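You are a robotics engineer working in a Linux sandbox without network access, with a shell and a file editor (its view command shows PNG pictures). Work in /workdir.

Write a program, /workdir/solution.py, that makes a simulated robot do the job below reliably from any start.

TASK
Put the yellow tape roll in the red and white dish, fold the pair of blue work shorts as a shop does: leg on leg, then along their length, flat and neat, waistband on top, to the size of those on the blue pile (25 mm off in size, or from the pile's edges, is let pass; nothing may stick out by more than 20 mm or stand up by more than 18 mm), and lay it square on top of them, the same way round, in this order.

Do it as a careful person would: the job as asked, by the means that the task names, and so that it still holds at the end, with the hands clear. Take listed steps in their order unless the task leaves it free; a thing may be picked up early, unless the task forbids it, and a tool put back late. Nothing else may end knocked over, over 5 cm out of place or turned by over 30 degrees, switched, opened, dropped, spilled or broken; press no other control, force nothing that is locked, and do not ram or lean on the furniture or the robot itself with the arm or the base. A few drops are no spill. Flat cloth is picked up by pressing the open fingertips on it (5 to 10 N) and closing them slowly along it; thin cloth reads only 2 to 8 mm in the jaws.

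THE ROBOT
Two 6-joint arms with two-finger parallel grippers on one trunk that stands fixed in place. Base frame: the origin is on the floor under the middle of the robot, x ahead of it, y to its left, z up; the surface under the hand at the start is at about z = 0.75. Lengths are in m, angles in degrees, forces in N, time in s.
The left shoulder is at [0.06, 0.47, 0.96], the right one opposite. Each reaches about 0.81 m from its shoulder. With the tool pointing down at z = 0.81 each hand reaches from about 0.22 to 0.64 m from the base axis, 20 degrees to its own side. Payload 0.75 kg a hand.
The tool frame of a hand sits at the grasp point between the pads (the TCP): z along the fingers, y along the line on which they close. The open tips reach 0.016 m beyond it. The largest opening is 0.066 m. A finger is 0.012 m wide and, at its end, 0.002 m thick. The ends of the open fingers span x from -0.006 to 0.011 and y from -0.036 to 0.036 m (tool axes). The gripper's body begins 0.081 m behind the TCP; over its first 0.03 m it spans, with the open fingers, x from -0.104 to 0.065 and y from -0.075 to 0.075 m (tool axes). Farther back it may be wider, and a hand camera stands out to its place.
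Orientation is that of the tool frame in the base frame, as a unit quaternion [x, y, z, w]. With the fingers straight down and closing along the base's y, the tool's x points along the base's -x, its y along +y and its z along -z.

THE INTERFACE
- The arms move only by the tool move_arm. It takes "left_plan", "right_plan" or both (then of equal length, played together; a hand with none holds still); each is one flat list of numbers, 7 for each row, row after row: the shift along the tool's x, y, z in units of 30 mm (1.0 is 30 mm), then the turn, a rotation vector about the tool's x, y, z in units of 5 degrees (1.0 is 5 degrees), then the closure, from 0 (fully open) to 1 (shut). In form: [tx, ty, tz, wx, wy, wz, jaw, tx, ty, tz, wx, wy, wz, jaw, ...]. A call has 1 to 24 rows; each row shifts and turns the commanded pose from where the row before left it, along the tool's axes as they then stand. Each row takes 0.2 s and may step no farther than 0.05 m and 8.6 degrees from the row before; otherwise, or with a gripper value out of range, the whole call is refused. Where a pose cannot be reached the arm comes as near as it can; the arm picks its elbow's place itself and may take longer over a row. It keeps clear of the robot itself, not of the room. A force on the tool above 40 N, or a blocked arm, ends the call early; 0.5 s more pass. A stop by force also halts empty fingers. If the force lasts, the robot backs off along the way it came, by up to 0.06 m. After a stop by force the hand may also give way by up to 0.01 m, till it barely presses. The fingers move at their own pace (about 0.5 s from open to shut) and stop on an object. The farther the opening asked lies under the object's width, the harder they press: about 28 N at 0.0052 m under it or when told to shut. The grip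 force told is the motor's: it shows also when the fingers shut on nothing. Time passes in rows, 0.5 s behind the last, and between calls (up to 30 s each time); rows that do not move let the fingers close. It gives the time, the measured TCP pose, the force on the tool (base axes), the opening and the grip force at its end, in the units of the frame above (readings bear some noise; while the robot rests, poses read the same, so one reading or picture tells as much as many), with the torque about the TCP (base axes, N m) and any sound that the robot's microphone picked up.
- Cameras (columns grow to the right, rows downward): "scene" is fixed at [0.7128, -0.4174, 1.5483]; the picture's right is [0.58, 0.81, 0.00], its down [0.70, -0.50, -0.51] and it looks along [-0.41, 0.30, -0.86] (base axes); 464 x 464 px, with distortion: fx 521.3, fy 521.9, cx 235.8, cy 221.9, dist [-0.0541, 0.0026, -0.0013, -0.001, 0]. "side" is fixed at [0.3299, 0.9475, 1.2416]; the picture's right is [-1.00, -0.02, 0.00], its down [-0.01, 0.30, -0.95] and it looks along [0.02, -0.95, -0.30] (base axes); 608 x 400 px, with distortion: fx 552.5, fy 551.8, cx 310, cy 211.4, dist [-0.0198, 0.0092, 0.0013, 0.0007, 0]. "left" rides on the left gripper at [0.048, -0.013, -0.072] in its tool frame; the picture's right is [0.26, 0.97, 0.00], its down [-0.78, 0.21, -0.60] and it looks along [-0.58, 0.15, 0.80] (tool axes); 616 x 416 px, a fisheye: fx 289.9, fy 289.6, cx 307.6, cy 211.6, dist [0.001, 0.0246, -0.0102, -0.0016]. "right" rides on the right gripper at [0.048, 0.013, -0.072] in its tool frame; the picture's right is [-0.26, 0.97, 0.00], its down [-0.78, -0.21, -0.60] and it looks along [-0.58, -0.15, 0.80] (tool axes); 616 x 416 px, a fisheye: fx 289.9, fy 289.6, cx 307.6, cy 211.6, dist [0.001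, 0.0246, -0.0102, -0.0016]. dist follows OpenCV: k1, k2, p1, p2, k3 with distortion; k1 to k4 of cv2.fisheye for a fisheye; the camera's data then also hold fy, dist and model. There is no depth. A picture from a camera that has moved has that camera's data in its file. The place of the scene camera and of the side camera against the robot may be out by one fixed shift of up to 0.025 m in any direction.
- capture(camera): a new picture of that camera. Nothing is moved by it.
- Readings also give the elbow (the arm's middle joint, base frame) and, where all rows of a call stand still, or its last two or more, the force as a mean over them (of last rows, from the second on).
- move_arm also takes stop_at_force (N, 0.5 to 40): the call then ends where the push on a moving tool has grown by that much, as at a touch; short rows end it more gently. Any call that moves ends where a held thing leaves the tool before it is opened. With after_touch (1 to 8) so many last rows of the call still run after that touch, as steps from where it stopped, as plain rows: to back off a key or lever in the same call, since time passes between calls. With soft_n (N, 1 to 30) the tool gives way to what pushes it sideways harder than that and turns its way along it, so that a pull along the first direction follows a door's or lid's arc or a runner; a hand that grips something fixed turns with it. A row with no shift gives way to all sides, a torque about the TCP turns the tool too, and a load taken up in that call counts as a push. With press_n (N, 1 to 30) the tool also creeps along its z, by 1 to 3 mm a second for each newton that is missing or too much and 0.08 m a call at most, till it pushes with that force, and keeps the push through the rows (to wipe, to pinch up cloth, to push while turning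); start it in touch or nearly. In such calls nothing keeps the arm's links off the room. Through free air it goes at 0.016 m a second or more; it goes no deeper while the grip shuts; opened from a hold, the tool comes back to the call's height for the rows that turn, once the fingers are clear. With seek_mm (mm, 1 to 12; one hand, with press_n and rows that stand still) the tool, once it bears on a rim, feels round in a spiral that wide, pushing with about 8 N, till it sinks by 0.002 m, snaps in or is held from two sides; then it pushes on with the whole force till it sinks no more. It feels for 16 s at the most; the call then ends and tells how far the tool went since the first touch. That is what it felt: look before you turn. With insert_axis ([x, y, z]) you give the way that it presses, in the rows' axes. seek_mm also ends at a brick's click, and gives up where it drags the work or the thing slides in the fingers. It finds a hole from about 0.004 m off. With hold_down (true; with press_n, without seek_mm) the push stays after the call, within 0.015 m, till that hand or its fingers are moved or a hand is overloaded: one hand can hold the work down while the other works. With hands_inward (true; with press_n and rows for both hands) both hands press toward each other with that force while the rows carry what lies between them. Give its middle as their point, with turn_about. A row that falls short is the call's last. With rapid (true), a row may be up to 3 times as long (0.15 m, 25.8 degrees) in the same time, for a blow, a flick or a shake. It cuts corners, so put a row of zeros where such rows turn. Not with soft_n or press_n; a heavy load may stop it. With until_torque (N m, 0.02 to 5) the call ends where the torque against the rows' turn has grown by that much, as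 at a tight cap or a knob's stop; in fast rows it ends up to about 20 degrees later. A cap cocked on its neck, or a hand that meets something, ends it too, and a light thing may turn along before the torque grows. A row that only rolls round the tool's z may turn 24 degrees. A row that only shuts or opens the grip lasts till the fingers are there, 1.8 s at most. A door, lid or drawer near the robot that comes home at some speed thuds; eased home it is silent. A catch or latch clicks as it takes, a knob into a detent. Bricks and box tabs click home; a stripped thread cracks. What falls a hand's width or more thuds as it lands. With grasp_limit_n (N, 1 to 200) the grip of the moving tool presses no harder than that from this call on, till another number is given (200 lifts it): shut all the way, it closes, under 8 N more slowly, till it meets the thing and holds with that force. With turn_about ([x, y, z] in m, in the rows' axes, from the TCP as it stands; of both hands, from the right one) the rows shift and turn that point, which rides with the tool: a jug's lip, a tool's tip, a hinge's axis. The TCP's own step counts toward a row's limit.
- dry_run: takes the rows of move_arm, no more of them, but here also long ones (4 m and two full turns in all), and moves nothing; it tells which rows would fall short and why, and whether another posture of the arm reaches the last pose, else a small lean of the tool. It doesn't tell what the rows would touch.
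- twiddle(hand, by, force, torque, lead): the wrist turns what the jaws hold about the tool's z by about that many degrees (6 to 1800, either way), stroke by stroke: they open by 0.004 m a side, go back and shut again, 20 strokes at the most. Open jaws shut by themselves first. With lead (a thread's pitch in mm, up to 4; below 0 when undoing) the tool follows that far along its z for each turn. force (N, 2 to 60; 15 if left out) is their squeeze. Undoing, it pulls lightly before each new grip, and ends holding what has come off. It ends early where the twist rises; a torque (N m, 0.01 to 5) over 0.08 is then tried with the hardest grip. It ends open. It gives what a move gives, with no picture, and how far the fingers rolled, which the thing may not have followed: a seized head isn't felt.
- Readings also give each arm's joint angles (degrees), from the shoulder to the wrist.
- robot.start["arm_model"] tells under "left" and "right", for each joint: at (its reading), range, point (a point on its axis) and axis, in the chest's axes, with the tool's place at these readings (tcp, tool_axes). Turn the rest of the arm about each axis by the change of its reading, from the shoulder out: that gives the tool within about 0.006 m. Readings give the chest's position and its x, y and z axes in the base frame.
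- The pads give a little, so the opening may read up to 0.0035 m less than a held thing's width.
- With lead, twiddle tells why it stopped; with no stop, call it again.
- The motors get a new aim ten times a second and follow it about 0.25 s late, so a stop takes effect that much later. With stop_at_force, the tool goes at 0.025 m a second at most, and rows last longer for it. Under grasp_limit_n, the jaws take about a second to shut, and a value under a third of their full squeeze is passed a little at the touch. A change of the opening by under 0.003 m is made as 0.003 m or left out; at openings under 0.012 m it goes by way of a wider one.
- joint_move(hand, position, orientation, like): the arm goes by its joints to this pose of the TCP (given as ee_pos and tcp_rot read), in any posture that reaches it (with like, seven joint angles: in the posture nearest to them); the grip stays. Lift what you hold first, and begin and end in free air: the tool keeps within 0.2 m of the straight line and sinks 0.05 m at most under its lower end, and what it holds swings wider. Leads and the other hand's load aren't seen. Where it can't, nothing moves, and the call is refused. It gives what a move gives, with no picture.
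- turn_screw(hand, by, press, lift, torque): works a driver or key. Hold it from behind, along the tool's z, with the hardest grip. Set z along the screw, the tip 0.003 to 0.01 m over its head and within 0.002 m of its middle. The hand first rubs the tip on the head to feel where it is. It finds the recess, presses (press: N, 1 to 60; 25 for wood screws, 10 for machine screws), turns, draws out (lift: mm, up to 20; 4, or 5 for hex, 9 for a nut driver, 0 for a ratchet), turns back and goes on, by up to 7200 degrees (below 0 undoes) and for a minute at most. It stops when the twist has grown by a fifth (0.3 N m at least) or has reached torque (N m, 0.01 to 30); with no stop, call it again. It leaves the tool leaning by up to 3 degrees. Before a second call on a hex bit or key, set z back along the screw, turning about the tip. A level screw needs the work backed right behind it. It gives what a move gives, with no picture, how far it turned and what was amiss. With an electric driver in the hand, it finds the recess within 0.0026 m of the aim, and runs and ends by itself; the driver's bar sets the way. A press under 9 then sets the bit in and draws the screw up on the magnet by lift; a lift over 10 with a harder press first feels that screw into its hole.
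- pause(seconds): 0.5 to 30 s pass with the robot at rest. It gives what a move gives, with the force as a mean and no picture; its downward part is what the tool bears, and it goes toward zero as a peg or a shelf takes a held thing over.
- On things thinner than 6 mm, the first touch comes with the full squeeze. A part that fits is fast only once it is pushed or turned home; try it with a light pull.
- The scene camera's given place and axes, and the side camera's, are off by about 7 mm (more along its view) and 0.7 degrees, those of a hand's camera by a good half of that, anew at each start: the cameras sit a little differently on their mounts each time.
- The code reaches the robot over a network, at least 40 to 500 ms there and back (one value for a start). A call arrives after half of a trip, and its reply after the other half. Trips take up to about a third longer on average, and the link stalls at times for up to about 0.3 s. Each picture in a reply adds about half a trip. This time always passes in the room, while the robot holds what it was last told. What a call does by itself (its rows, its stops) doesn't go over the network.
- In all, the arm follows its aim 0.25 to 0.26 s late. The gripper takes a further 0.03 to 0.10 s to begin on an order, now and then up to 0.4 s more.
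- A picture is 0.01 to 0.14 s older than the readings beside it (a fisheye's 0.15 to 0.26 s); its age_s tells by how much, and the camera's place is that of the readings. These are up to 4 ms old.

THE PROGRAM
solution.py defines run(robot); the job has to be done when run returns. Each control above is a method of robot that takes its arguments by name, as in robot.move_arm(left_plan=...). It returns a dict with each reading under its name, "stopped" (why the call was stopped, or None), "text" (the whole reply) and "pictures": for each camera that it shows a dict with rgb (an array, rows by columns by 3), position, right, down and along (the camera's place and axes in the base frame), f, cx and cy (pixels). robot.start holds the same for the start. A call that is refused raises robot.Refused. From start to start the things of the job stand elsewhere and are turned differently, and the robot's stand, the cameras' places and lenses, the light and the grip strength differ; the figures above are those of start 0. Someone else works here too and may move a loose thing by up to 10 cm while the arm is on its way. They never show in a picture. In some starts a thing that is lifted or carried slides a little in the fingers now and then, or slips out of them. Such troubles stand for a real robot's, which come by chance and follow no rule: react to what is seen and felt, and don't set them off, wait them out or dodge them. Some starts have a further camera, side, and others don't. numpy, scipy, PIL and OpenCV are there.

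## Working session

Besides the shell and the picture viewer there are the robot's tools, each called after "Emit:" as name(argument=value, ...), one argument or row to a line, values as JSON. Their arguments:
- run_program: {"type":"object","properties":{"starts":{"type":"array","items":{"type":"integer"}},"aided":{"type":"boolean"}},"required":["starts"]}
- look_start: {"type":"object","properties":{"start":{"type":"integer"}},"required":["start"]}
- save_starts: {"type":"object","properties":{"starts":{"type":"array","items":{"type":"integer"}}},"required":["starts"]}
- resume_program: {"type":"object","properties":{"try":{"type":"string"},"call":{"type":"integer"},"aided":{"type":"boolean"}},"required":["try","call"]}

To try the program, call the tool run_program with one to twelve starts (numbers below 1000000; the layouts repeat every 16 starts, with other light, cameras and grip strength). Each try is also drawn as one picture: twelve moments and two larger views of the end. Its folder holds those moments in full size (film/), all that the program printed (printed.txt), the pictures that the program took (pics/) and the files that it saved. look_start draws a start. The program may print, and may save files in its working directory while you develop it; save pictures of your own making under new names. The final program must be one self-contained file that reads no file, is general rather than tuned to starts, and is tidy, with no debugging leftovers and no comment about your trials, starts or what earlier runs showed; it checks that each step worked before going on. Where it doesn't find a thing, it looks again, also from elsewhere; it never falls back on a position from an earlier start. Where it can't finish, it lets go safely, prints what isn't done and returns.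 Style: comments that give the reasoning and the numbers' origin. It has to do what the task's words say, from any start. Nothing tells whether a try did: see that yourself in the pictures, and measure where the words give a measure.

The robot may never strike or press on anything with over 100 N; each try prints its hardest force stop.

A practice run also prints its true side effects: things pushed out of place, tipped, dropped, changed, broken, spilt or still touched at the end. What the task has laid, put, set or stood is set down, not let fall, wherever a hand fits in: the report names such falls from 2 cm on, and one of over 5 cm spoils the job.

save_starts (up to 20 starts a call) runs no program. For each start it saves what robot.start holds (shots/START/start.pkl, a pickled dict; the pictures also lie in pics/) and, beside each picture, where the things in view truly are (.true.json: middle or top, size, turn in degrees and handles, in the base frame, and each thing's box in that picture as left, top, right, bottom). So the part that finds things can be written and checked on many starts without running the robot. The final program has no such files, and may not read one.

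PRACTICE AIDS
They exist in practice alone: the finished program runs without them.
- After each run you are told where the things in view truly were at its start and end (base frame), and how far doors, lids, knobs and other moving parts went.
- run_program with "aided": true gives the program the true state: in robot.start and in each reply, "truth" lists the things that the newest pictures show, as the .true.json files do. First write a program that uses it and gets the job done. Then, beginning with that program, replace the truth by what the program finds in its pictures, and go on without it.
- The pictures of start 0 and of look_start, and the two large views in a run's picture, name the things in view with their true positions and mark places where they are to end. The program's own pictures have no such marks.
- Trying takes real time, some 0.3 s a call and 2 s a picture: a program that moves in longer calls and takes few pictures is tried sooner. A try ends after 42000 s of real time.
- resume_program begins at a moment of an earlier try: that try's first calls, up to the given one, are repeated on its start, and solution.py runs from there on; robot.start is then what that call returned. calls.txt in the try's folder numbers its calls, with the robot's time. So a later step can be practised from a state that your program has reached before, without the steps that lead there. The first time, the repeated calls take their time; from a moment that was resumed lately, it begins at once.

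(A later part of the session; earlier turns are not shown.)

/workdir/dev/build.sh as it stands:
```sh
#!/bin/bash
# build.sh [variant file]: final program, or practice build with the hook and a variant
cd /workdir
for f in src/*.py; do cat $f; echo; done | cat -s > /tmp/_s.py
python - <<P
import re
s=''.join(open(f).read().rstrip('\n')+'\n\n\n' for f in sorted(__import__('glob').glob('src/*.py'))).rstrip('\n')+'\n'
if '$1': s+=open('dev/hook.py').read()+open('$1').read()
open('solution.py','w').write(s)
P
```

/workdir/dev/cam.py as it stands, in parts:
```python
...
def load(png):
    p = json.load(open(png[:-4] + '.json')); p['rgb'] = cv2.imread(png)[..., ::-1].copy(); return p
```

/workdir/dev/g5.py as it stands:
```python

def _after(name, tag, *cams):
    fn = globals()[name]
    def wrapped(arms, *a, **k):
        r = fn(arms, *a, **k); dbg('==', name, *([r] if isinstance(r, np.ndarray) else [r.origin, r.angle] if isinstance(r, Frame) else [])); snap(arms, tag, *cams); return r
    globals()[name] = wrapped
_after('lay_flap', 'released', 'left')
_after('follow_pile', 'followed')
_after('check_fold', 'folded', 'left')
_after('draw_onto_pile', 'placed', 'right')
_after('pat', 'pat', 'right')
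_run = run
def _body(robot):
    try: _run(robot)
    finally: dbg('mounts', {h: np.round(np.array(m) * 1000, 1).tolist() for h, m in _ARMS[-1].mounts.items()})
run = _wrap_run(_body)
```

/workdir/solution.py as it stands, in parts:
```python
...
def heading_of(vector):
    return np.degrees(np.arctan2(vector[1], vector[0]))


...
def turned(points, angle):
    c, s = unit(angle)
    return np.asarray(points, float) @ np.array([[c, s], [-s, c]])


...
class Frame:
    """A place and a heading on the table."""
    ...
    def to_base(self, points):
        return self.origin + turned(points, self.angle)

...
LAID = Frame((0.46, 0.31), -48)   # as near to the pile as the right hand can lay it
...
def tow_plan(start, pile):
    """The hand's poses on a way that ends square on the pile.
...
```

```bash
cd /workdir; for d in runs/028_start*; do echo $d; grep -v "cap \|fit \|find " $d/dbg.txt | grep "pick_tape.*shut\|set_tape_down\|strength\|pinch\|lift\|pick_tape.*settle R n=1 p=.* 0.77" | awk '{ $2=""; print }' | cut -c1-130 | grep -v "set_tape_down.* 0\.8[0-9]* *\]"; done
```

```text
runs/028_start59
14  pick_tape:786 shut R n=1 p=[ 0.527 -0.32 0.774] d=[3 1 0] F=[-4 0 5] w=0.0134 g=22
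28  pick_tape:786 shut R n=1 p=[ 0.452 -0.358 0.774] d=[ 0 -1 0] F=[2 1 5] w=0.0131 g=22
32  set_tape_down:803 move R n=3 p=[ 0.325 -0.387 0.797] d=[1 0 2] F=[4 1 4] w=0.0131 g=22
33  set_tape_down:804 move R n=1 p=[ 0.324 -0.387 0.782] d=[0 0 2] F=[ 1 0 12] w=0.0131 g=22 stop_at_force=10
34  set_tape_down:806 move R n=1 p=[ 0.318 -0.389 0.784] d=[-4 -2 -1] F=[-1 -1 -8] w=0.0211 g=0
==  22.4
42  pinch:680 shut R n=2 p=[ 0.279 -0.173 0.768] d=[1 3 0] F=[-3 -4 11] w=0.0064 g=10 press_n=7
44  lift:684 move R n=2 p=[ 0.281 -0.17 0.798] d=[2 3 0] F=[ 0 -2 -6] w=0.0054 g=18
46  lift:684 move R n=2 p=[ 0.28 -0.169 0.849] d=[-1 1 0] F=[ 0 -1 -5] w=0.0454 g=0
50  pinch:680 shut R n=2 p=[ 0.423 -0.092 0.768] d=[4 5 0] F=[-6 -5 10] w=0.0096 g=17 press_n=7
52  lift:684 move R n=2 p=[ 0.426 -0.089 0.794] d=[ 3 3 -5] F=[-1 0 -6] w=0.0093 g=16
54  lift:684 move R n=2 p=[ 0.429 -0.086 0.847] d=[2 2 0] F=[-1 -1 -5] w=0.0659 g=0
runs/028_start66
14  pick_tape:786 shut R n=1 p=[ 0.449 -0.331 0.773] d=[-1 0 -1] F=[2 1 8] w=0.0132 g=25
18  set_tape_down:803 move R n=3 p=[ 0.311 -0.393 0.796] d=[1 0 3] F=[2 2 5] w=0.0132 g=26
19  set_tape_down:804 move R n=1 p=[ 0.312 -0.393 0.78 ] d=[2 0 2] F=[ 2 0 14] w=0.0132 g=25 stop_at_force=10
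20  set_tape_down:806 move R n=1 p=[ 0.304 -0.395 0.783] d=[-3 -2 0] F=[-1 0 -8] w=0.0212 g=0
==  25.9
28  pinch:680 shut R n=2 p=[ 0.284 -0.17 0.768] d=[2 4 0] F=[-3 -6 10] w=0.0062 g=10 press_n=7
30  lift:684 move R n=2 p=[ 0.285 -0.168 0.797] d=[ 2 2 -2] F=[-1 -2 -7] w=0.0048 g=22
32  lift:684 move R n=2 p=[ 0.286 -0.166 0.849] d=[ 0 1 -1] F=[ 0 -2 -6] w=0.0460 g=0
36  pinch:680 shut R n=2 p=[ 0.427 -0.091 0.769] d=[4 5 0] F=[-6 -8 10] w=0.0088 g=19 press_n=7
38  lift:684 move R n=2 p=[ 0.431 -0.088 0.794] d=[ 4 4 -5] F=[-2 -3 -6] w=0.0086 g=19
40  lift:684 move R n=2 p=[ 0.433 -0.087 0.844] d=[ 1 1 -2] F=[-2 -2 -6] w=0.0660 g=0
runs/028_start68
15  pick_tape:786 shut R n=1 p=[ 0.553 -0.352 0.773] d=[-1 1 -1] F=[-2 0 8] w=0.0132 g=20
19  set_tape_down:803 move R n=3 p=[ 0.321 -0.389 0.798] d=[1 2 4] F=[2 1 5] w=0.0132 g=20
20  set_tape_down:804 move R n=1 p=[ 0.32 -0.39 0.781] d=[0 1 2] F=[1 0 8] w=0.0132 g=20 stop_at_force=10
21  set_tape_down:806 move R n=1 p=[ 0.313 -0.392 0.784] d=[-4 -1 -1] F=[-1 0 -8] w=0.0212 g=0
==  20.2
29  pinch:680 shut R n=2 p=[ 0.281 -0.171 0.77 ] d=[2 4 0] F=[-4 -5 12] w=0.0066 g=8 press_n=7
31  lift:684 move R n=2 p=[ 0.282 -0.168 0.799] d=[1 3 0] F=[ 1 -1 -7] w=0.0056 g=16
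33  lift:684 move R n=2 p=[ 0.283 -0.166 0.85 ] d=[ 1 1 -1] F=[ 0 -1 -7] w=0.0456 g=0
37  pinch:680 shut R n=2 p=[ 0.426 -0.091 0.771] d=[ 6 6 -1] F=[-3 -3 11] w=0.0096 g=15 press_n=7
39  lift:684 move R n=2 p=[ 0.429 -0.088 0.794] d=[ 3 3 -7] F=[-1 0 -6] w=0.0094 g=14
41  lift:684 move R n=2 p=[ 0.431 -0.086 0.844] d=[ 2 2 -2] F=[-2 0 -6] w=0.0660 g=0
runs/028_start69
14  pick_tape:786 shut R n=1 p=[ 0.568 -0.308 0.775] d=[0 1 1] F=[-1 0 6] w=0.0138 g=23
19  set_tape_down:804 move R n=1 p=[ 0.291 -0.401 0.783] d=[1 0 2] F=[ 2 2 10] w=0.0138 g=24 stop_at_force=10
20  set_tape_down:806 move R n=1 p=[ 0.284 -0.403 0.786] d=[-3 -2 0] F=[-1 0 -9] w=0.0207 g=0
==  24.2
28  pinch:680 shut R n=2 p=[ 0.28 -0.167 0.77 ] d=[2 5 0] F=[-2 -4 12] w=0.0067 g=13 press_n=7
30  lift:684 move R n=2 p=[ 0.281 -0.163 0.799] d=[ 1 4 -1] F=[ 0 0 -7] w=0.0055 g=20
32  lift:684 move R n=2 p=[ 0.282 -0.16 0.851] d=[0 3 0] F=[ 0 0 -7] w=0.0455 g=0
36  pinch:680 shut R n=2 p=[ 0.422 -0.09 0.77 ] d=[ 3 5 -1] F=[-5 -3 10] w=0.0097 g=18 press_n=7
38  lift:684 move R n=2 p=[ 0.426 -0.087 0.797] d=[ 3 3 -3] F=[-2 -1 -7] w=0.0032 g=24
40  lift:684 move R n=2 p=[ 0.427 -0.086 0.846] d=[ 1 1 -2] F=[ 0 -1 -6] w=0.0660 g=0
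runs/028_start72
14  pick_tape:786 shut R n=1 p=[ 0.472 -0.381 0.773] d=[ 0 0 -1] F=[4 1 7] w=0.0137 g=22
18  set_tape_down:803 move R n=3 p=[ 0.293 -0.414 0.795] d=[1 1 2] F=[2 2 4] w=0.0137 g=22
19  set_tape_down:804 move R n=1 p=[ 0.293 -0.415 0.781] d=[1 0 2] F=[-1 -2 2] w=0.0137 g=22 stop_at_force=10 STOP stopped in row 
20  set_tape_down:806 move R n=1 p=[ 0.286 -0.415 0.782] d=[-3 0 -1] F=[-2 1 -9] w=0.0207 g=0
==  22.2
27  pinch:680 shut R n=2 p=[ 0.283 -0.178 0.768] d=[2 0 0] F=[-3 -5 11] w=0.0074 g=5 press_n=7
29  lift:684 move R n=2 p=[ 0.284 -0.179 0.798] d=[ 1 -1 0] F=[ 0 -1 -7] w=0.0059 g=16
31  lift:684 move R n=2 p=[ 0.283 -0.18 0.849] d=[-1 -1 0] F=[ 0 -1 -6] w=0.0456 g=0
35  pinch:680 shut R n=2 p=[ 0.425 -0.096 0.768] d=[2 4 0] F=[-7 -7 10] w=0.0094 g=17 press_n=7
37  lift:684 move R n=2 p=[ 0.428 -0.093 0.792] d=[ 3 3 -6] F=[ 0 -1 -6] w=0.0090 g=16
39  lift:684 move R n=2 p=[ 0.431 -0.09 0.845] d=[ 2 2 -1] F=[-1 -1 -6] w=0.0659 g=0
runs/028_start76
15  pick_tape:786 shut R n=1 p=[ 0.516 -0.334 0.773] d=[-2 -1 -1] F=[6 1 8] w=0.0139 g=21
19  set_tape_down:803 move R n=3 p=[ 0.299 -0.415 0.798] d=[1 0 4] F=[2 1 4] w=0.0139 g=21
20  set_tape_down:804 move R n=1 p=[ 0.299 -0.416 0.781] d=[ 1 -1 2] F=[-1 1 3] w=0.0139 g=20 stop_at_force=10 STOP stopped in row
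21  set_tape_down:806 move R n=1 p=[ 0.292 -0.417 0.783] d=[-3 -2 -2] F=[-1 -2 -9] w=0.0209 g=0
==  21.1
29  pinch:680 shut R n=2 p=[ 0.283 -0.172 0.767] d=[3 5 0] F=[-5 -8 12] w=0.0067 g=10 press_n=7
31  lift:684 move R n=2 p=[ 0.285 -0.169 0.795] d=[ 2 3 -3] F=[ 0 -1 -7] w=0.0055 g=18
33  lift:684 move R n=2 p=[ 0.288 -0.166 0.847] d=[2 2 0] F=[ 0 -1 -6] w=0.0455 g=0
38  pinch:680 shut R n=2 p=[ 0.427 -0.095 0.768] d=[5 3 0] F=[-6 -7 9] w=0.0096 g=16 press_n=7
40  lift:684 move R n=2 p=[ 0.428 -0.093 0.793] d=[ 2 2 -5] F=[-2 0 -6] w=0.0093 g=16
42  lift:684 move R n=2 p=[ 0.432 -0.089 0.845] d=[ 2 3 -1] F=[-1 -1 -6] w=0.0661 g=0
runs/028_start78
14  pick_tape:786 shut R n=1 p=[ 0.583 -0.299 0.777] d=[3 2 3] F=[4 2 6] w=0.0132 g=23
19  set_tape_down:804 move R n=1 p=[ 0.311 -0.392 0.786] d=[1 1 3] F=[ 3 0 13] w=0.0136 g=24 stop_at_force=10
20  set_tape_down:806 move R n=1 p=[ 0.303 -0.395 0.788] d=[-4 -2 0] F=[-2 -2 -8] w=0.0212 g=0
==  23.8
28  pinch:680 shut R n=2 p=[ 0.288 -0.172 0.768] d=[2 4 0] F=[-3 -6 10] w=0.0064 g=10 press_n=7
30  lift:684 move R n=2 p=[ 0.29 -0.169 0.799] d=[1 3 1] F=[ 0 -2 -6] w=0.0052 g=20
32  lift:684 move R n=2 p=[ 0.291 -0.168 0.851] d=[1 1 0] F=[ 0 -2 -6] w=0.0456 g=0
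36  pinch:680 shut R n=2 p=[ 0.435 -0.097 0.767] d=[6 4 0] F=[-3 -4 12] w=0.0096 g=17 press_n=7
38  lift:684 move R n=2 p=[ 0.438 -0.094 0.792] d=[ 4 3 -6] F=[-1 -3 -5] w=0.0096 g=17
40  lift:684 move R n=2 p=[ 0.441 -0.092 0.841] d=[ 2 1 -2] F=[-1 -2 -5] w=0.0660 g=0
runs/028_start81
14  pick_tape:786 shut R n=1 p=[ 0.522 -0.318 0.775] d=[4 1 1] F=[-3 -1 5] w=0.0138 g=33
19  set_tape_down:804 move R n=1 p=[ 0.328 -0.389 0.784] d=[2 3 2] F=[ 3 1 10] w=0.0135 g=32 stop_at_force=10
20  set_tape_down:806 move R n=1 p=[ 0.32 -0.391 0.785] d=[-3 0 -1] F=[-2 -2 -7] w=0.0205 g=0
==  33.3
28  pinch:680 shut R n=2 p=[ 0.287 -0.175 0.767] d=[2 4 0] F=[-2 -3 11] w=0.0065 g=10 press_n=7
30  lift:684 move R n=2 p=[ 0.29 -0.172 0.796] d=[ 3 3 -2] F=[-1 -3 -6] w=0.0051 g=21
32  lift:684 move R n=2 p=[ 0.289 -0.169 0.847] d=[-1 2 -1] F=[ 0 -3 -6] w=0.0462 g=0
37  pinch:680 shut R n=2 p=[ 0.431 -0.097 0.767] d=[5 5 0] F=[-1 0 12] w=0.0046 g=20 press_n=7
39  lift:684 move R n=2 p=[ 0.434 -0.094 0.795] d=[ 3 3 -2] F=[-3 -2 -6] w=0.0043 g=20
41  lift:684 move R n=2 p=[ 0.437 -0.091 0.847] d=[2 2 0] F=[-2 -2 -6] w=0.0659 g=0
```

```bash
cd /workdir; sed -n 14,48p runs/028_start59/dbg.txt | grep -v " cap " | cut -c1-230; cat runs/028_start59/calls.txt | sed -n 12,22p | cut -c1-200; python3 - <<'E'
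import pickle
L=pickle.load(open('runs/028_start59/log.pkl','rb'))
for i,(t,r,*o) in enumerate(L[:26]):
    if t.startswith('move') and i>12: print(i,t,{k:v for k,v in r.items() if 'sound' in k or k=='stopped'})
    for o in r.get('truth',[]):
        if 'tape' in o['name']: print(i,t,o['centre'])
E
grep "pick_tape.*shut\|set_tape_down" runs/021_start59/dbg.txt | cut -c1-150
```

```text
    find red and white dish right [ 0.29 -0.39] err [-11.  -1.]
  8 t=11.9(35) pick_tape:773 move R n=5 p=[ 0.513 -0.323  0.861] d=[-5 -4 -5] F=[-10  -4   0] w=0.0419 g=0  
    find yellow tape roll right [ 0.5   -0.322] err [ 1. -1.]
 10 t=13.8(40) pick_tape:773 move R n=1 p=[ 0.521 -0.32   0.815] d=[-3 -1 -1] F=[-12  -5   2] w=0.0419 g=0  
    find yellow tape roll right [ 0.5   -0.324] err [ 1. -3.]
 12 t=15.7(46) pick_tape:777 move R n=1 p=[ 0.524 -0.319  0.798] d=[0 2 0] F=[-6 -1  3] w=0.0419 g=0  
 13 t=17.6(50) pick_tape:780 move R n=1 p=[ 0.527 -0.32   0.775] d=[3 1 1] F=[-1  0  3] w=0.0419 g=0 stop_at_force=15 
 14 t=18.9(54) pick_tape:786 shut R n=1 p=[ 0.527 -0.32   0.774] d=[3 1 0] F=[-4  0  5] w=0.0134 g=22  
 15 t=20.6(59) set_tape_down:794 move R n=3 p=[ 0.528 -0.321  0.815] d=[ 1 -1 -7] F=[-2 -1 -6] w=0.0134 g=22  
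 16 t=23.3(67) set_tape_down:798 move R n=8 p=[ 0.384 -0.366  0.828] d=[70 21  6] F=[4 1 0] w=0.0000 g=17  STOP stopped in row 6 (right hand): the held thing left the tool; the comma
    find red and white dish right [ 0.3   -0.388] err [-1.  1.]
 18 t=26.1(75) put_tape_in_dish:817 move R n=5 p=[ 0.352 -0.416  0.973] d=[-2  1 -3] F=[ 0  1 -6] w=0.0211 g=0  
    find red and white dish right [ 0.296 -0.392] err [-5. -3.]
    find yellow tape roll right [ 0.422 -0.36 ] err [-6. -3.]
 21 t=29.2(85) pick_tape:773 move R n=4 p=[ 0.443 -0.361  0.864] d=[-3 -4 -2] F=[-8 -3  1] w=0.0419 g=0  
    find yellow tape roll right [ 0.428 -0.358] err [ 0. -1.]
 23 t=31.2(91) pick_tape:773 move R n=2 p=[ 0.453 -0.355  0.817] d=[1 0 1] F=[-3 -2  3] w=0.0419 g=0  
    find yellow tape roll right [ 0.428 -0.36 ] err [ 0. -3.]
 25 t=33.1(96) pick_tape:777 move R n=1 p=[ 0.456 -0.354  0.799] d=[4 3 1] F=[0 0 4] w=0.0419 g=0  
 26 t=34.3(99) pick_tape:778 settle R n=1 p=[ 0.453 -0.357  0.797] d=[ 1  0 -1] F=[ 5  2 -1] w=0.0419 g=0  
 27 t=36.5(104) pick_tape:780 move R n=1 p=[ 0.452 -0.357  0.775] d=[0 0 1] F=[2 1 4] w=0.0419 g=0 stop_at_force=15 
 28 t=37.8(108) pick_tape:786 shut R n=1 p=[ 0.452 -0.358  0.774] d=[ 0 -1  0] F=[2 1 5] w=0.0131 g=22  
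 29 t=39.4(114) set_tape_down:794 move R n=3 p=[ 0.447 -0.36   0.817] d=[-5 -2 -5] F=[-1  0 -6] w=0.0131 g=22  
 30 t=41.3(122) set_tape_down:798 move R n=5 p=[ 0.324 -0.39   0.828] d=[ 4 -1  6] F=[ 8  2 -4] w=0.0131 g=22  
    find red and white dish right [ 0.3  -0.39] err [-1. -1.]
 32 t=43.6(135) set_tape_down:803 move R n=3 p=[ 0.325 -0.387  0.797] d=[1 0 2] F=[4 1 4] w=0.0131 g=22  
 33 t=45.2(144) set_tape_down:804 move R n=1 p=[ 0.324 -0.387  0.782] d=[0 0 2] F=[ 1  0 12] w=0.0131 g=22 stop_at_force=10 
12 15.7 s move_arm
13 17.6 s move_arm
14 18.9 s move_arm
15 20.6 s move_arm
16 23.3 s move_arm
17 23.7 s capture
18 26.1 s move_arm
19 26.5 s capture
20 27.1 s capture
21 29.2 s move_arm
22 29.6 s capture
0 move survey:704 [0.499, -0.321, 0.759]
1 cap left survey:706 [0.499, -0.321, 0.759]
2 cap right survey:706 [0.499, -0.321, 0.759]
3 cap scene survey:714 [0.499, -0.321, 0.759]
4 move put_tape_in_dish:811 [0.499, -0.321, 0.759]
5 cap right locate:752 [0.499, -0.321, 0.759]
6 cap right locate:752 [0.499, -0.321, 0.759]
7 move pick_tape:773 [0.499, -0.321, 0.759]
8 cap right locate:752 [0.499, -0.321, 0.759]
9 move pick_tape:773 [0.499, -0.321, 0.759]
10 cap right locate:752 [0.499, -0.321, 0.759]
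11 move pick_tape:777 [0.499, -0.321, 0.759]
12 move pick_tape:780 [0.499, -0.321, 0.759]
13 move pick_tape:786 {'stopped': None}
13 move pick_tape:786 [0.504, -0.322, 0.76]
14 move set_tape_down:794 {'stopped': None}
14 move set_tape_down:794 [0.504, -0.323, 0.801]
15 move set_tape_down:798 {'stopped': 'stopped in row 6 (right hand): the held thing left the tool; the commanded pose is now the measured one'}
15 move set_tape_down:798 [0.428, -0.357, 0.759]
16 cap right locate:752 [0.428, -0.357, 0.759]
17 move put_tape_in_dish:817 {'stopped': None}
17 move put_tape_in_dish:817 [0.428, -0.357, 0.759]
18 cap right locate:752 [0.428, -0.357, 0.759]
19 cap right locate:752 [0.428, -0.357, 0.759]
20 move pick_tape:773 {'stopped': None}
20 move pick_tape:773 [0.428, -0.357, 0.759]
21 cap right locate:752 [0.428, -0.357, 0.759]
22 move pick_tape:773 {'stopped': None}
22 move pick_tape:773 [0.428, -0.357, 0.759]
23 cap right locate:752 [0.428, -0.357, 0.759]
24 move pick_tape:777 {'stopped': None}
24 move pick_tape:777 [0.428, -0.357, 0.759]
25 move pick_tape:778 {'stopped': None}
25 move pick_tape:778 [0.428, -0.357, 0.759]
 14 t=18.9(56) pick_tape:764 shut R n=1 p=[ 0.528 -0.32   0.772] d=[4 1 0] F=[-4  0  4] w=0.0134 g=22  
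 15 t=20.5(61) set_tape_down:772 move R n=3 p=[ 0.528 -0.321  0.813] d=[ 0  0 -7] F=[ 0 -1 -5] w=0.0134 g=21  
 16 t=23.1(70) set_tape_down:776 move R n=8 p=[ 0.324 -0.386  0.829] d=[8 1 8] F=[ 8  2 -4] w=0.0134 g=22  
 18 t=25.3(79) set_tape_down:781 move R n=3 p=[ 0.326 -0.386  0.796] d=[2 1 2] F=[2 0 4] w=0.0134 g=22  
 19 t=26.9(85) set_tape_down:782 move R n=1 p=[ 0.325 -0.387  0.78 ] d=[1 0 2] F=[ 0  0 12] w=0.0138 g=22 stop_at_force=10 
 20 t=29.5(96) set_tape_down:783 grip R n=1 p=[ 0.325 -0.386  0.78 ] d=[1 1 2] F=[2 2 1] w=0.0256 g=0  
```

```bash
cd /workdir; sed -i "s|^CLOTH_GRIP = 24  .*|CLOTH_GRIP = 24              # N, a little under the gripper's usual 28|" src/c_arms.py; dev/build.sh; python3 - <<'E'
import ast,re
s=open('solution.py').read(); t=ast.parse(s)
names=[n.name for n in ast.walk(t) if isinstance(n,(ast.FunctionDef,ast.ClassDef))]+[x.id for n in t.body if isinstance(n,ast.Assign) for tt in n.targets for x in ast.walk(tt) if isinstance(x,ast.Name)]
print('unused',[n for n in names if len(re.findall(r'\b'+n+r'\b',s))<2]); print('lines',s.count('\n'),'longest',max(map(len,s.split('\n'))))
E
timeout 500 python3 dev/mock.py 0 7 9 10 11 2>&1 | tail -22 | cut -c1-200; python3 - <<'E'
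import importlib.util,numpy as np
sp=importlib.util.spec_from_file_location('s','/workdir/solution.py'); S=importlib.util.module_from_spec(sp); sp.loader.exec_module(S)
for x,y,yaw in [(0.358,0.531,-88),(0.364,0.53,-84),(0.353,0.547,-89),(0.49,0.53,-84),(0.454,0.536,-94),(0.463,0.52,-90)]:
    pile=S.Frame(np.array([x,y])+S.turned([-0.139,0.1585],yaw+90),yaw+90)
    P=S.tow_plan(S.LAID.to_base((0,-0.04)),pile)
    print(x,y,yaw,'bend',np.round(P[6][0],3),'way',round(S.heading_of(P[-1][0]-P[6][0])-pile.angle,1))
E
```

```text
unused []
lines 1210 longest 134
Not done: laying them square on the pile. Reason: cloth shows beyond the edges of the pile.
0 178s; Not done: laying them square on the pile. Reason: cloth shows beyond the edges of the pile.
7 180s; Not done: laying them square on the pile. Reason: cloth shows beyond the edges of the pile.
9 180s; Not done: laying them square on the pile. Reason: cloth shows beyond the edges of the pile.
10 182s; Not done: laying them square on the pile. Reason: cloth shows beyond the edges of the pile.
11 181s; 
approach:673 hands starts [0, 7, 9, 10, 11] e.g. 0.049
touch:663 hands starts [0, 7, 9, 10, 11] e.g. 0.045
touch:664 hands starts [0, 7, 9, 10, 11] e.g. 0.049
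touch:667 hands starts [0, 7, 9, 10, 11] e.g. 0.049
pinch_fold:1038 hands starts [0, 7, 9, 10, 11] e.g. 0.049
clamp:659 hands starts [0, 7, 9, 10, 11] e.g. 0.049
lift:684 hands starts [0, 7, 9, 10, 11] e.g. 0.039
fold_along_length:1063 hands starts [0, 7, 9, 10, 11] e.g. 0.037
fold_along_length:1066 hands starts [0, 7, 9, 10, 11] e.g. 0.049
fold_along_length:1068 hands starts [0, 7, 9, 10, 11] e.g. 0.047
0.358 0.531 -88 bend [0.508 0.435 0.9  ] way 140.7
0.364 0.53 -84 bend [0.525 0.453 0.9  ] way 142.2
0.353 0.547 -89 bend [0.498 0.445 0.9  ] way 140.0
0.49 0.53 -84 bend [0.67  0.489 0.9  ] way 149.2
0.454 0.536 -94 bend [0.605 0.439 0.9  ] way 143.7
0.463 0.52 -90 bend [0.628 0.444 0.9  ] way 146.0
```

```bash
cd /workdir; dev/build.sh dev/g5.py; cp -r src tmp/src_029
```

```text
(no output)
```

Emit:
run_program(
  starts=[79,80,82,83,84,87,90,91,92,93,94,97],
  aided=true,
)

```text
start 79: the program ran to its end; ended at 248 s after 146 calls; force stops 0; side effects: none; picture: runs/029_start79/film.png
truly, at the start (base frame, m): yellow tape roll middle [0.499, -0.348, 0.759], turned -62.0 degrees; pocket dish top [0.313, -0.381, 0.758], turned -99.0 degrees; pair of blue work shorts middle [0.461, 0.02, 0.753], its own corners (two of the hem, then the upper outer ends) [[0.223, 0.337, 0.756], [0.223, -0.297, 0.756], [0.703, -0.178, 0.757], [0.702, 0.214, 0.761]], the middle of its top edge [0.703, 0.02, 0.752], 100% lying open; red and white dish middle [0.313, -0.381, 0.767], turned -99.0 degrees
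truly, at the end (base frame, m): yellow tape roll middle [0.307, -0.381, 0.767], turned -59.0 degrees; pocket dish top [0.313, -0.381, 0.758], turned -99.0 degrees; pair of blue work shorts middle [0.409, 0.538, 0.79], its own corners (two of the hem, then the upper outer ends) [[0.469, 0.37, 0.779], [0.505, 0.378, 0.79], [0.568, 0.484, 0.786], [0.563, 0.488, 0.799]], the middle of its top edge [0.557, 0.679, 0.794], 32% lying open; folded pair of blue work shorts middle [0.428, 0.526, 0.774], turned -81.0 degrees; folded pair of blue work shorts middle [0.437, 0.513, 0.758], turned -88.0 degrees; red and white dish middle [0.313, -0.381, 0.767], turned -99.0 degrees
The tape roll is in the dish and the shorts lie folded on the pile.

start 80: the program ran to its end; ended at 233 s after 147 calls; force stops 0; side effects: none; picture: runs/029_start80/film.png
truly, at the start (base frame, m): yellow tape roll middle [0.468, -0.373, 0.759], turned -129.0 degrees; pocket dish top [0.302, -0.403, 0.758], turned -93.0 degrees; pair of blue work shorts middle [0.461, 0.02, 0.753], its own corners (two of the hem, then the upper outer ends) [[0.223, 0.337, 0.756], [0.223, -0.297, 0.756], [0.703, -0.178, 0.757], [0.702, 0.214, 0.761]], the middle of its top edge [0.703, 0.02, 0.752], 100% lying open; red and white dish middle [0.302, -0.403, 0.767], turned -93.0 degrees
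truly, at the end (base frame, m): yellow tape roll middle [0.297, -0.404, 0.767], turned -122.0 degrees; pocket dish top [0.302, -0.403, 0.758], turned -93.0 degrees; pair of blue work shorts middle [0.333, 0.541, 0.79], its own corners (two of the hem, then the upper outer ends) [[0.369, 0.361, 0.76], [0.414, 0.378, 0.79], [0.492, 0.497, 0.787], [0.483, 0.482, 0.791]], the middle of its top edge [0.489, 0.672, 0.803], 34% lying open; folded pair of blue work shorts middle [0.358, 0.531, 0.774], turned -88.0 degrees; folded pair of blue work shorts middle [0.352, 0.524, 0.758], turned -91.0 degrees; red and white dish middle [0.302, -0.403, 0.767], turned -93.0 degrees
The tape roll is in the dish and the shorts lie folded on the pile.

start 82: the program ran to its end; ended at 223 s after 147 calls; force stops 0; side effects: none; picture: runs/029_start82/film.png
truly, at the start (base frame, m): yellow tape roll middle [0.426, -0.334, 0.759], turned -81.0 degrees; pocket dish top [0.293, -0.393, 0.758], turned -81.0 degrees; pair of blue work shorts middle [0.461, 0.02, 0.753], its own corners (two of the hem, then the upper outer ends) [[0.223, 0.337, 0.756], [0.223, -0.297, 0.756], [0.703, -0.178, 0.757], [0.702, 0.215, 0.761]], the middle of its top edge [0.703, 0.02, 0.752], 100% lying open; red and white dish middle [0.293, -0.393, 0.767], turned -81.0 degrees
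truly, at the end (base frame, m): yellow tape roll middle [0.289, -0.396, 0.767], turned -80.0 degrees; pocket dish top [0.293, -0.393, 0.758], turned -81.0 degrees; pair of blue work shorts middle [0.353, 0.525, 0.79], its own corners (two of the hem, then the upper outer ends) [[0.412, 0.354, 0.781], [0.445, 0.363, 0.787], [0.517, 0.483, 0.786], [0.502, 0.474, 0.796]], the middle of its top edge [0.497, 0.665, 0.8], 32% lying open; folded pair of blue work shorts middle [0.372, 0.513, 0.774], turned -86.0 degrees; folded pair of blue work shorts middle [0.367, 0.506, 0.758], turned -88.0 degrees; red and white dish middle [0.293, -0.393, 0.767], turned -81.0 degrees
The tape roll is in the dish and the shorts lie folded on the pile.

start 83: the program ran to its end; ended at 188 s after 151 calls; force stops 0; side effects: none; picture: runs/029_start83/film.png
truly, at the start (base frame, m): yellow tape roll middle [0.534, -0.314, 0.759], turned -88.0 degrees; pocket dish top [0.308, -0.374, 0.758], turned -96.0 degrees; pair of blue work shorts middle [0.461, 0.02, 0.753], its own corners (two of the hem, then the upper outer ends) [[0.223, 0.337, 0.756], [0.223, -0.297, 0.756], [0.703, -0.178, 0.757], [0.702, 0.215, 0.761]], the middle of its top edge [0.703, 0.02, 0.752], 100% lying open; red and white dish middle [0.308, -0.374, 0.767], turned -96.0 degrees
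truly, at the end (base frame, m): yellow tape roll middle [0.297, -0.373, 0.767], turned -82.0 degrees; pocket dish top [0.307, -0.374, 0.758], turned -96.0 degrees; pair of blue work shorts middle [0.368, 0.536, 0.79], its own corners (two of the hem, then the upper outer ends) [[0.412, 0.359, 0.79], [0.445, 0.357, 0.785], [0.538, 0.497, 0.785], [0.518, 0.496, 0.798]], the middle of its top edge [0.508, 0.687, 0.796], 33% lying open; folded pair of blue work shorts middle [0.386, 0.519, 0.774], turned -86.0 degrees; folded pair of blue work shorts middle [0.389, 0.506, 0.758], turned -90.0 degrees; red and white dish middle [0.307, -0.374, 0.767], turned -96.0 degrees
The tape roll is in the dish and the shorts lie folded on the pile.

start 84: the program ran to its end; ended at 188 s after 148 calls; force stops 0; side effects: none; picture: runs/029_start84/film.png
truly, at the start (base frame, m): yellow tape roll middle [0.529, -0.353, 0.759], turned -111.0 degrees; pocket dish top [0.298, -0.395, 0.758], turned -80.0 degrees; pair of blue work shorts middle [0.461, 0.02, 0.753], its own corners (two of the hem, then the upper outer ends) [[0.223, 0.337, 0.756], [0.223, -0.297, 0.756], [0.703, -0.178, 0.757], [0.702, 0.214, 0.761]], the middle of its top edge [0.703, 0.02, 0.752], 100% lying open; red and white dish middle [0.298, -0.395, 0.767], turned -80.0 degrees
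truly, at the end (base frame, m): yellow tape roll middle [0.289, -0.4, 0.767], turned -103.0 degrees; pocket dish top [0.297, -0.395, 0.758], turned -80.0 degrees; pair of blue work shorts middle [0.362, 0.536, 0.79], its own corners (two of the hem, then the upper outer ends) [[0.404, 0.352, 0.78], [0.437, 0.359, 0.787], [0.532, 0.507, 0.785], [0.512, 0.49, 0.798]], the middle of its top edge [0.5, 0.684, 0.798], 33% lying open; folded pair of blue work shorts middle [0.383, 0.523, 0.774], turned -88.0 degrees; folded pair of blue work shorts middle [0.381, 0.515, 0.758], turned -91.0 degrees; red and white dish middle [0.297, -0.395, 0.767], turned -80.0 degrees
The tape roll is in the dish and the shorts lie folded on the pile.

start 87: the program ran to its end; ended at 196 s after 146 calls; force stops 0; side effects: none; picture: runs/029_start87/film.png
truly, at the start (base frame, m): yellow tape roll middle [0.46, -0.39, 0.759], turned -86.0 degrees; pocket dish top [0.28, -0.411, 0.758], turned -102.0 degrees; pair of blue work shorts middle [0.461, 0.02, 0.753], its own corners (two of the hem, then the upper outer ends) [[0.223, 0.337, 0.756], [0.223, -0.297, 0.756], [0.703, -0.178, 0.757], [0.702, 0.215, 0.761]], the middle of its top edge [0.703, 0.02, 0.752], 100% lying open; red and white dish middle [0.28, -0.411, 0.767], turned -102.0 degrees
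truly, at the end (base frame, m): yellow tape roll middle [0.273, -0.413, 0.767], turned -82.0 degrees; pocket dish top [0.28, -0.411, 0.758], turned -102.0 degrees; pair of blue work shorts middle [0.323, 0.564, 0.79], its own corners (two of the hem, then the upper outer ends) [[0.362, 0.377, 0.774], [0.406, 0.403, 0.788], [0.471, 0.505, 0.786], [0.474, 0.503, 0.798]], the middle of its top edge [0.48, 0.692, 0.799], 32% lying open; folded pair of blue work shorts middle [0.348, 0.551, 0.774], turned -88.0 degrees; folded pair of blue work shorts middle [0.347, 0.541, 0.758], turned -91.0 degrees
The tape roll is in the dish and the shorts lie folded on the pile.

start 90: the program ran to its end; ended at 187 s after 145 calls; force stops 0; side effects: none; picture: runs/029_start90/film.png
truly, at the start (base frame, m): yellow tape roll middle [0.472, -0.365, 0.759], turned -118.0 degrees; pocket dish top [0.277, -0.418, 0.758], turned -84.0 degrees; pair of blue work shorts middle [0.461, 0.02, 0.753], its own corners (two of the hem, then the upper outer ends) [[0.223, 0.337, 0.756], [0.223, -0.297, 0.756], [0.703, -0.178, 0.757], [0.702, 0.215, 0.761]], the middle of its top edge [0.703, 0.02, 0.752], 100% lying open; red and white dish middle [0.277, -0.418, 0.767], turned -84.0 degrees
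truly, at the end (base frame, m): yellow tape roll middle [0.27, -0.42, 0.767], turned -117.0 degrees; pocket dish top [0.277, -0.418, 0.758], turned -84.0 degrees; pair of blue work shorts middle [0.444, 0.542, 0.791], its own corners (two of the hem, then the upper outer ends) [[0.505, 0.378, 0.784], [0.537, 0.377, 0.782], [0.593, 0.477, 0.787], [0.58, 0.477, 0.797]], the middle of its top edge [0.594, 0.67, 0.791], 31% lying open; folded pair of blue work shorts middle [0.463, 0.52, 0.774], turned -90.0 degrees; folded pair of blue work shorts middle [0.457, 0.513, 0.758], turned -92.0 degrees
The tape roll is in the dish and the shorts lie folded on the pile.

start 91: the program ran to its end; ended at 205 s after 147 calls; force stops 0; side effects: none; picture: runs/029_start91/film.png
truly, at the start (base frame, m): yellow tape roll middle [0.499, -0.321, 0.759], turned -73.0 degrees; pocket dish top [0.301, -0.389, 0.758], turned -126.0 degrees; pair of blue work shorts middle [0.461, 0.02, 0.753], its own corners (two of the hem, then the upper outer ends) [[0.223, 0.337, 0.756], [0.223, -0.297, 0.756], [0.703, -0.178, 0.757], [0.702, 0.215, 0.761]], the middle of its top edge [0.703, 0.02, 0.752], 100% lying open; red and white dish middle [0.301, -0.389, 0.767], turned -126.0 degrees
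truly, at the end (base frame, m): yellow tape roll middle [0.297, -0.391, 0.767], turned -70.0 degrees; pocket dish top [0.301, -0.389, 0.758], turned -126.0 degrees; pair of blue work shorts middle [0.431, 0.549, 0.79], its own corners (two of the hem, then the upper outer ends) [[0.45, 0.371, 0.76], [0.498, 0.373, 0.787], [0.587, 0.489, 0.786], [0.58, 0.484, 0.797]], the middle of its top edge [0.593, 0.678, 0.795], 33% lying open; folded pair of blue work shorts middle [0.454, 0.536, 0.774], turned -94.0 degrees; folded pair of blue work shorts middle [0.448, 0.53, 0.758], turned -96.0 degrees; red and white dish middle [0.301, -0.389, 0.767], turned -126.0 degrees
The tape roll is in the dish and the shorts lie folded on the pile.

start 92: the program ran to its end; ended at 192 s after 149 calls; force stops 0; side effects: none; picture: runs/029_start92/film.png
truly, at the start (base frame, m): yellow tape roll middle [0.495, -0.334, 0.759], turned -98.0 degrees; pocket dish top [0.279, -0.415, 0.758], turned -112.0 degrees; pair of blue work shorts middle [0.461, 0.02, 0.753], its own corners (two of the hem, then the upper outer ends) [[0.223, 0.337, 0.756], [0.223, -0.297, 0.756], [0.703, -0.178, 0.757], [0.702, 0.214, 0.761]], the middle of its top edge [0.703, 0.02, 0.752], 100% lying open; red and white dish middle [0.279, -0.415, 0.767], turned -112.0 degrees
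truly, at the end (base frame, m): yellow tape roll middle [0.27, -0.418, 0.767], turned -86.0 degrees; pocket dish top [0.279, -0.415, 0.758], turned -112.0 degrees; pair of blue work shorts middle [0.334, 0.552, 0.79], its own corners (two of the hem, then the upper outer ends) [[0.376, 0.368, 0.771], [0.419, 0.392, 0.789], [0.49, 0.507, 0.785], [0.485, 0.484, 0.791]], the middle of its top edge [0.487, 0.68, 0.794], 34% lying open; folded pair of blue work shorts middle [0.353, 0.532, 0.774], turned -86.0 degrees; folded pair of blue work shorts middle [0.368, 0.511, 0.758], turned -93.0 degrees
The tape roll is in the dish and the shorts lie folded on the pile.

start 93: the program ran to its end; ended at 189 s after 149 calls; force stops 0; side effects: none; picture: runs/029_start93/film.png
truly, at the start (base frame, m): yellow tape roll middle [0.482, -0.406, 0.759], turned -99.0 degrees; pocket dish top [0.315, -0.411, 0.758], turned -88.0 degrees; pair of blue work shorts middle [0.461, 0.02, 0.753], its own corners (two of the hem, then the upper outer ends) [[0.223, 0.337, 0.756], [0.223, -0.297, 0.756], [0.703, -0.178, 0.757], [0.702, 0.215, 0.761]], the middle of its top edge [0.703, 0.02, 0.752], 100% lying open; red and white dish middle [0.315, -0.411, 0.767], turned -88.0 degrees
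truly, at the end (base frame, m): yellow tape roll middle [0.306, -0.412, 0.767], turned -94.0 degrees; pocket dish top [0.315, -0.411, 0.758], turned -88.0 degrees; pair of blue work shorts middle [0.36, 0.547, 0.79], its own corners (two of the hem, then the upper outer ends) [[0.423, 0.365, 0.786], [0.441, 0.386, 0.789], [0.518, 0.505, 0.788], [0.5, 0.482, 0.802]], the middle of its top edge [0.515, 0.661, 0.804], 32% lying open; folded pair of blue work shorts middle [0.384, 0.528, 0.774], turned -88.0 degrees; folded pair of blue work shorts middle [0.38, 0.521, 0.758], turned -91.0 degrees; red and white dish middle [0.315, -0.411, 0.767], turned -88.0 degrees
The tape roll is in the dish and the shorts lie folded on the pile.

start 94: the program ran to its end; ended at 251 s after 171 calls; force stops 0; side effects: none; picture: runs/029_start94/film.png
truly, at the start (base frame, m): yellow tape roll middle [0.553, -0.302, 0.759], turned -74.0 degrees; pocket dish top [0.286, -0.391, 0.758], turned -97.0 degrees; pair of blue work shorts middle [0.461, 0.02, 0.753], its own corners (two of the hem, then the upper outer ends) [[0.223, 0.337, 0.756], [0.223, -0.297, 0.756], [0.703, -0.178, 0.757], [0.702, 0.214, 0.761]], the middle of its top edge [0.703, 0.02, 0.752], 100% lying open; red and white dish middle [0.286, -0.391, 0.767], turned -97.0 degrees
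truly, at the end (base frame, m): yellow tape roll middle [0.283, -0.392, 0.767], turned -81.0 degrees; pocket dish top [0.286, -0.391, 0.758], turned -97.0 degrees; pair of blue work shorts middle [0.466, 0.557, 0.79], its own corners (two of the hem, then the upper outer ends) [[0.557, 0.366, 0.778], [0.585, 0.395, 0.787], [0.609, 0.545, 0.784], [0.602, 0.519, 0.791]], the middle of its top edge [0.573, 0.714, 0.797], 33% lying open; folded pair of blue work shorts middle [0.49, 0.53, 0.774], turned -84.0 degrees; folded pair of blue work shorts middle [0.485, 0.524, 0.758], turned -87.0 degrees; red and white dish middle [0.286, -0.391, 0.767], turned -97.0 degrees
The tape roll is in the dish and the shorts lie folded on the pile.

start 97: the program ran to its end; ended at 217 s after 147 calls; force stops 0; side effects: none; picture: runs/029_start97/film.png
truly, at the start (base frame, m): yellow tape roll middle [0.492, -0.317, 0.759], turned -62.0 degrees; pocket dish top [0.304, -0.387, 0.758], turned -103.0 degrees; pair of blue work shorts middle [0.461, 0.02, 0.753], its own corners (two of the hem, then the upper outer ends) [[0.223, 0.337, 0.756], [0.223, -0.297, 0.756], [0.703, -0.178, 0.757], [0.702, 0.215, 0.761]], the middle of its top edge [0.703, 0.02, 0.752], 100% lying open; red and white dish middle [0.304, -0.387, 0.767], turned -103.0 degrees
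truly, at the end (base frame, m): yellow tape roll middle [0.3, -0.393, 0.767], turned -61.0 degrees; pocket dish top [0.304, -0.387, 0.758], turned -103.0 degrees; pair of blue work shorts middle [0.364, 0.527, 0.79], its own corners (two of the hem, then the upper outer ends) [[0.424, 0.356, 0.795], [0.455, 0.381, 0.787], [0.515, 0.459, 0.786], [0.501, 0.446, 0.794]], the middle of its top edge [0.524, 0.637, 0.805], 32% lying open; folded pair of blue work shorts middle [0.388, 0.518, 0.774], turned -90.0 degrees; folded pair of blue work shorts middle [0.383, 0.51, 0.758], turned -93.0 degrees; red and white dish middle [0.304, -0.387, 0.767], turned -103.0 degrees
The tape roll is in the dish and the shorts lie folded on the pile.
```

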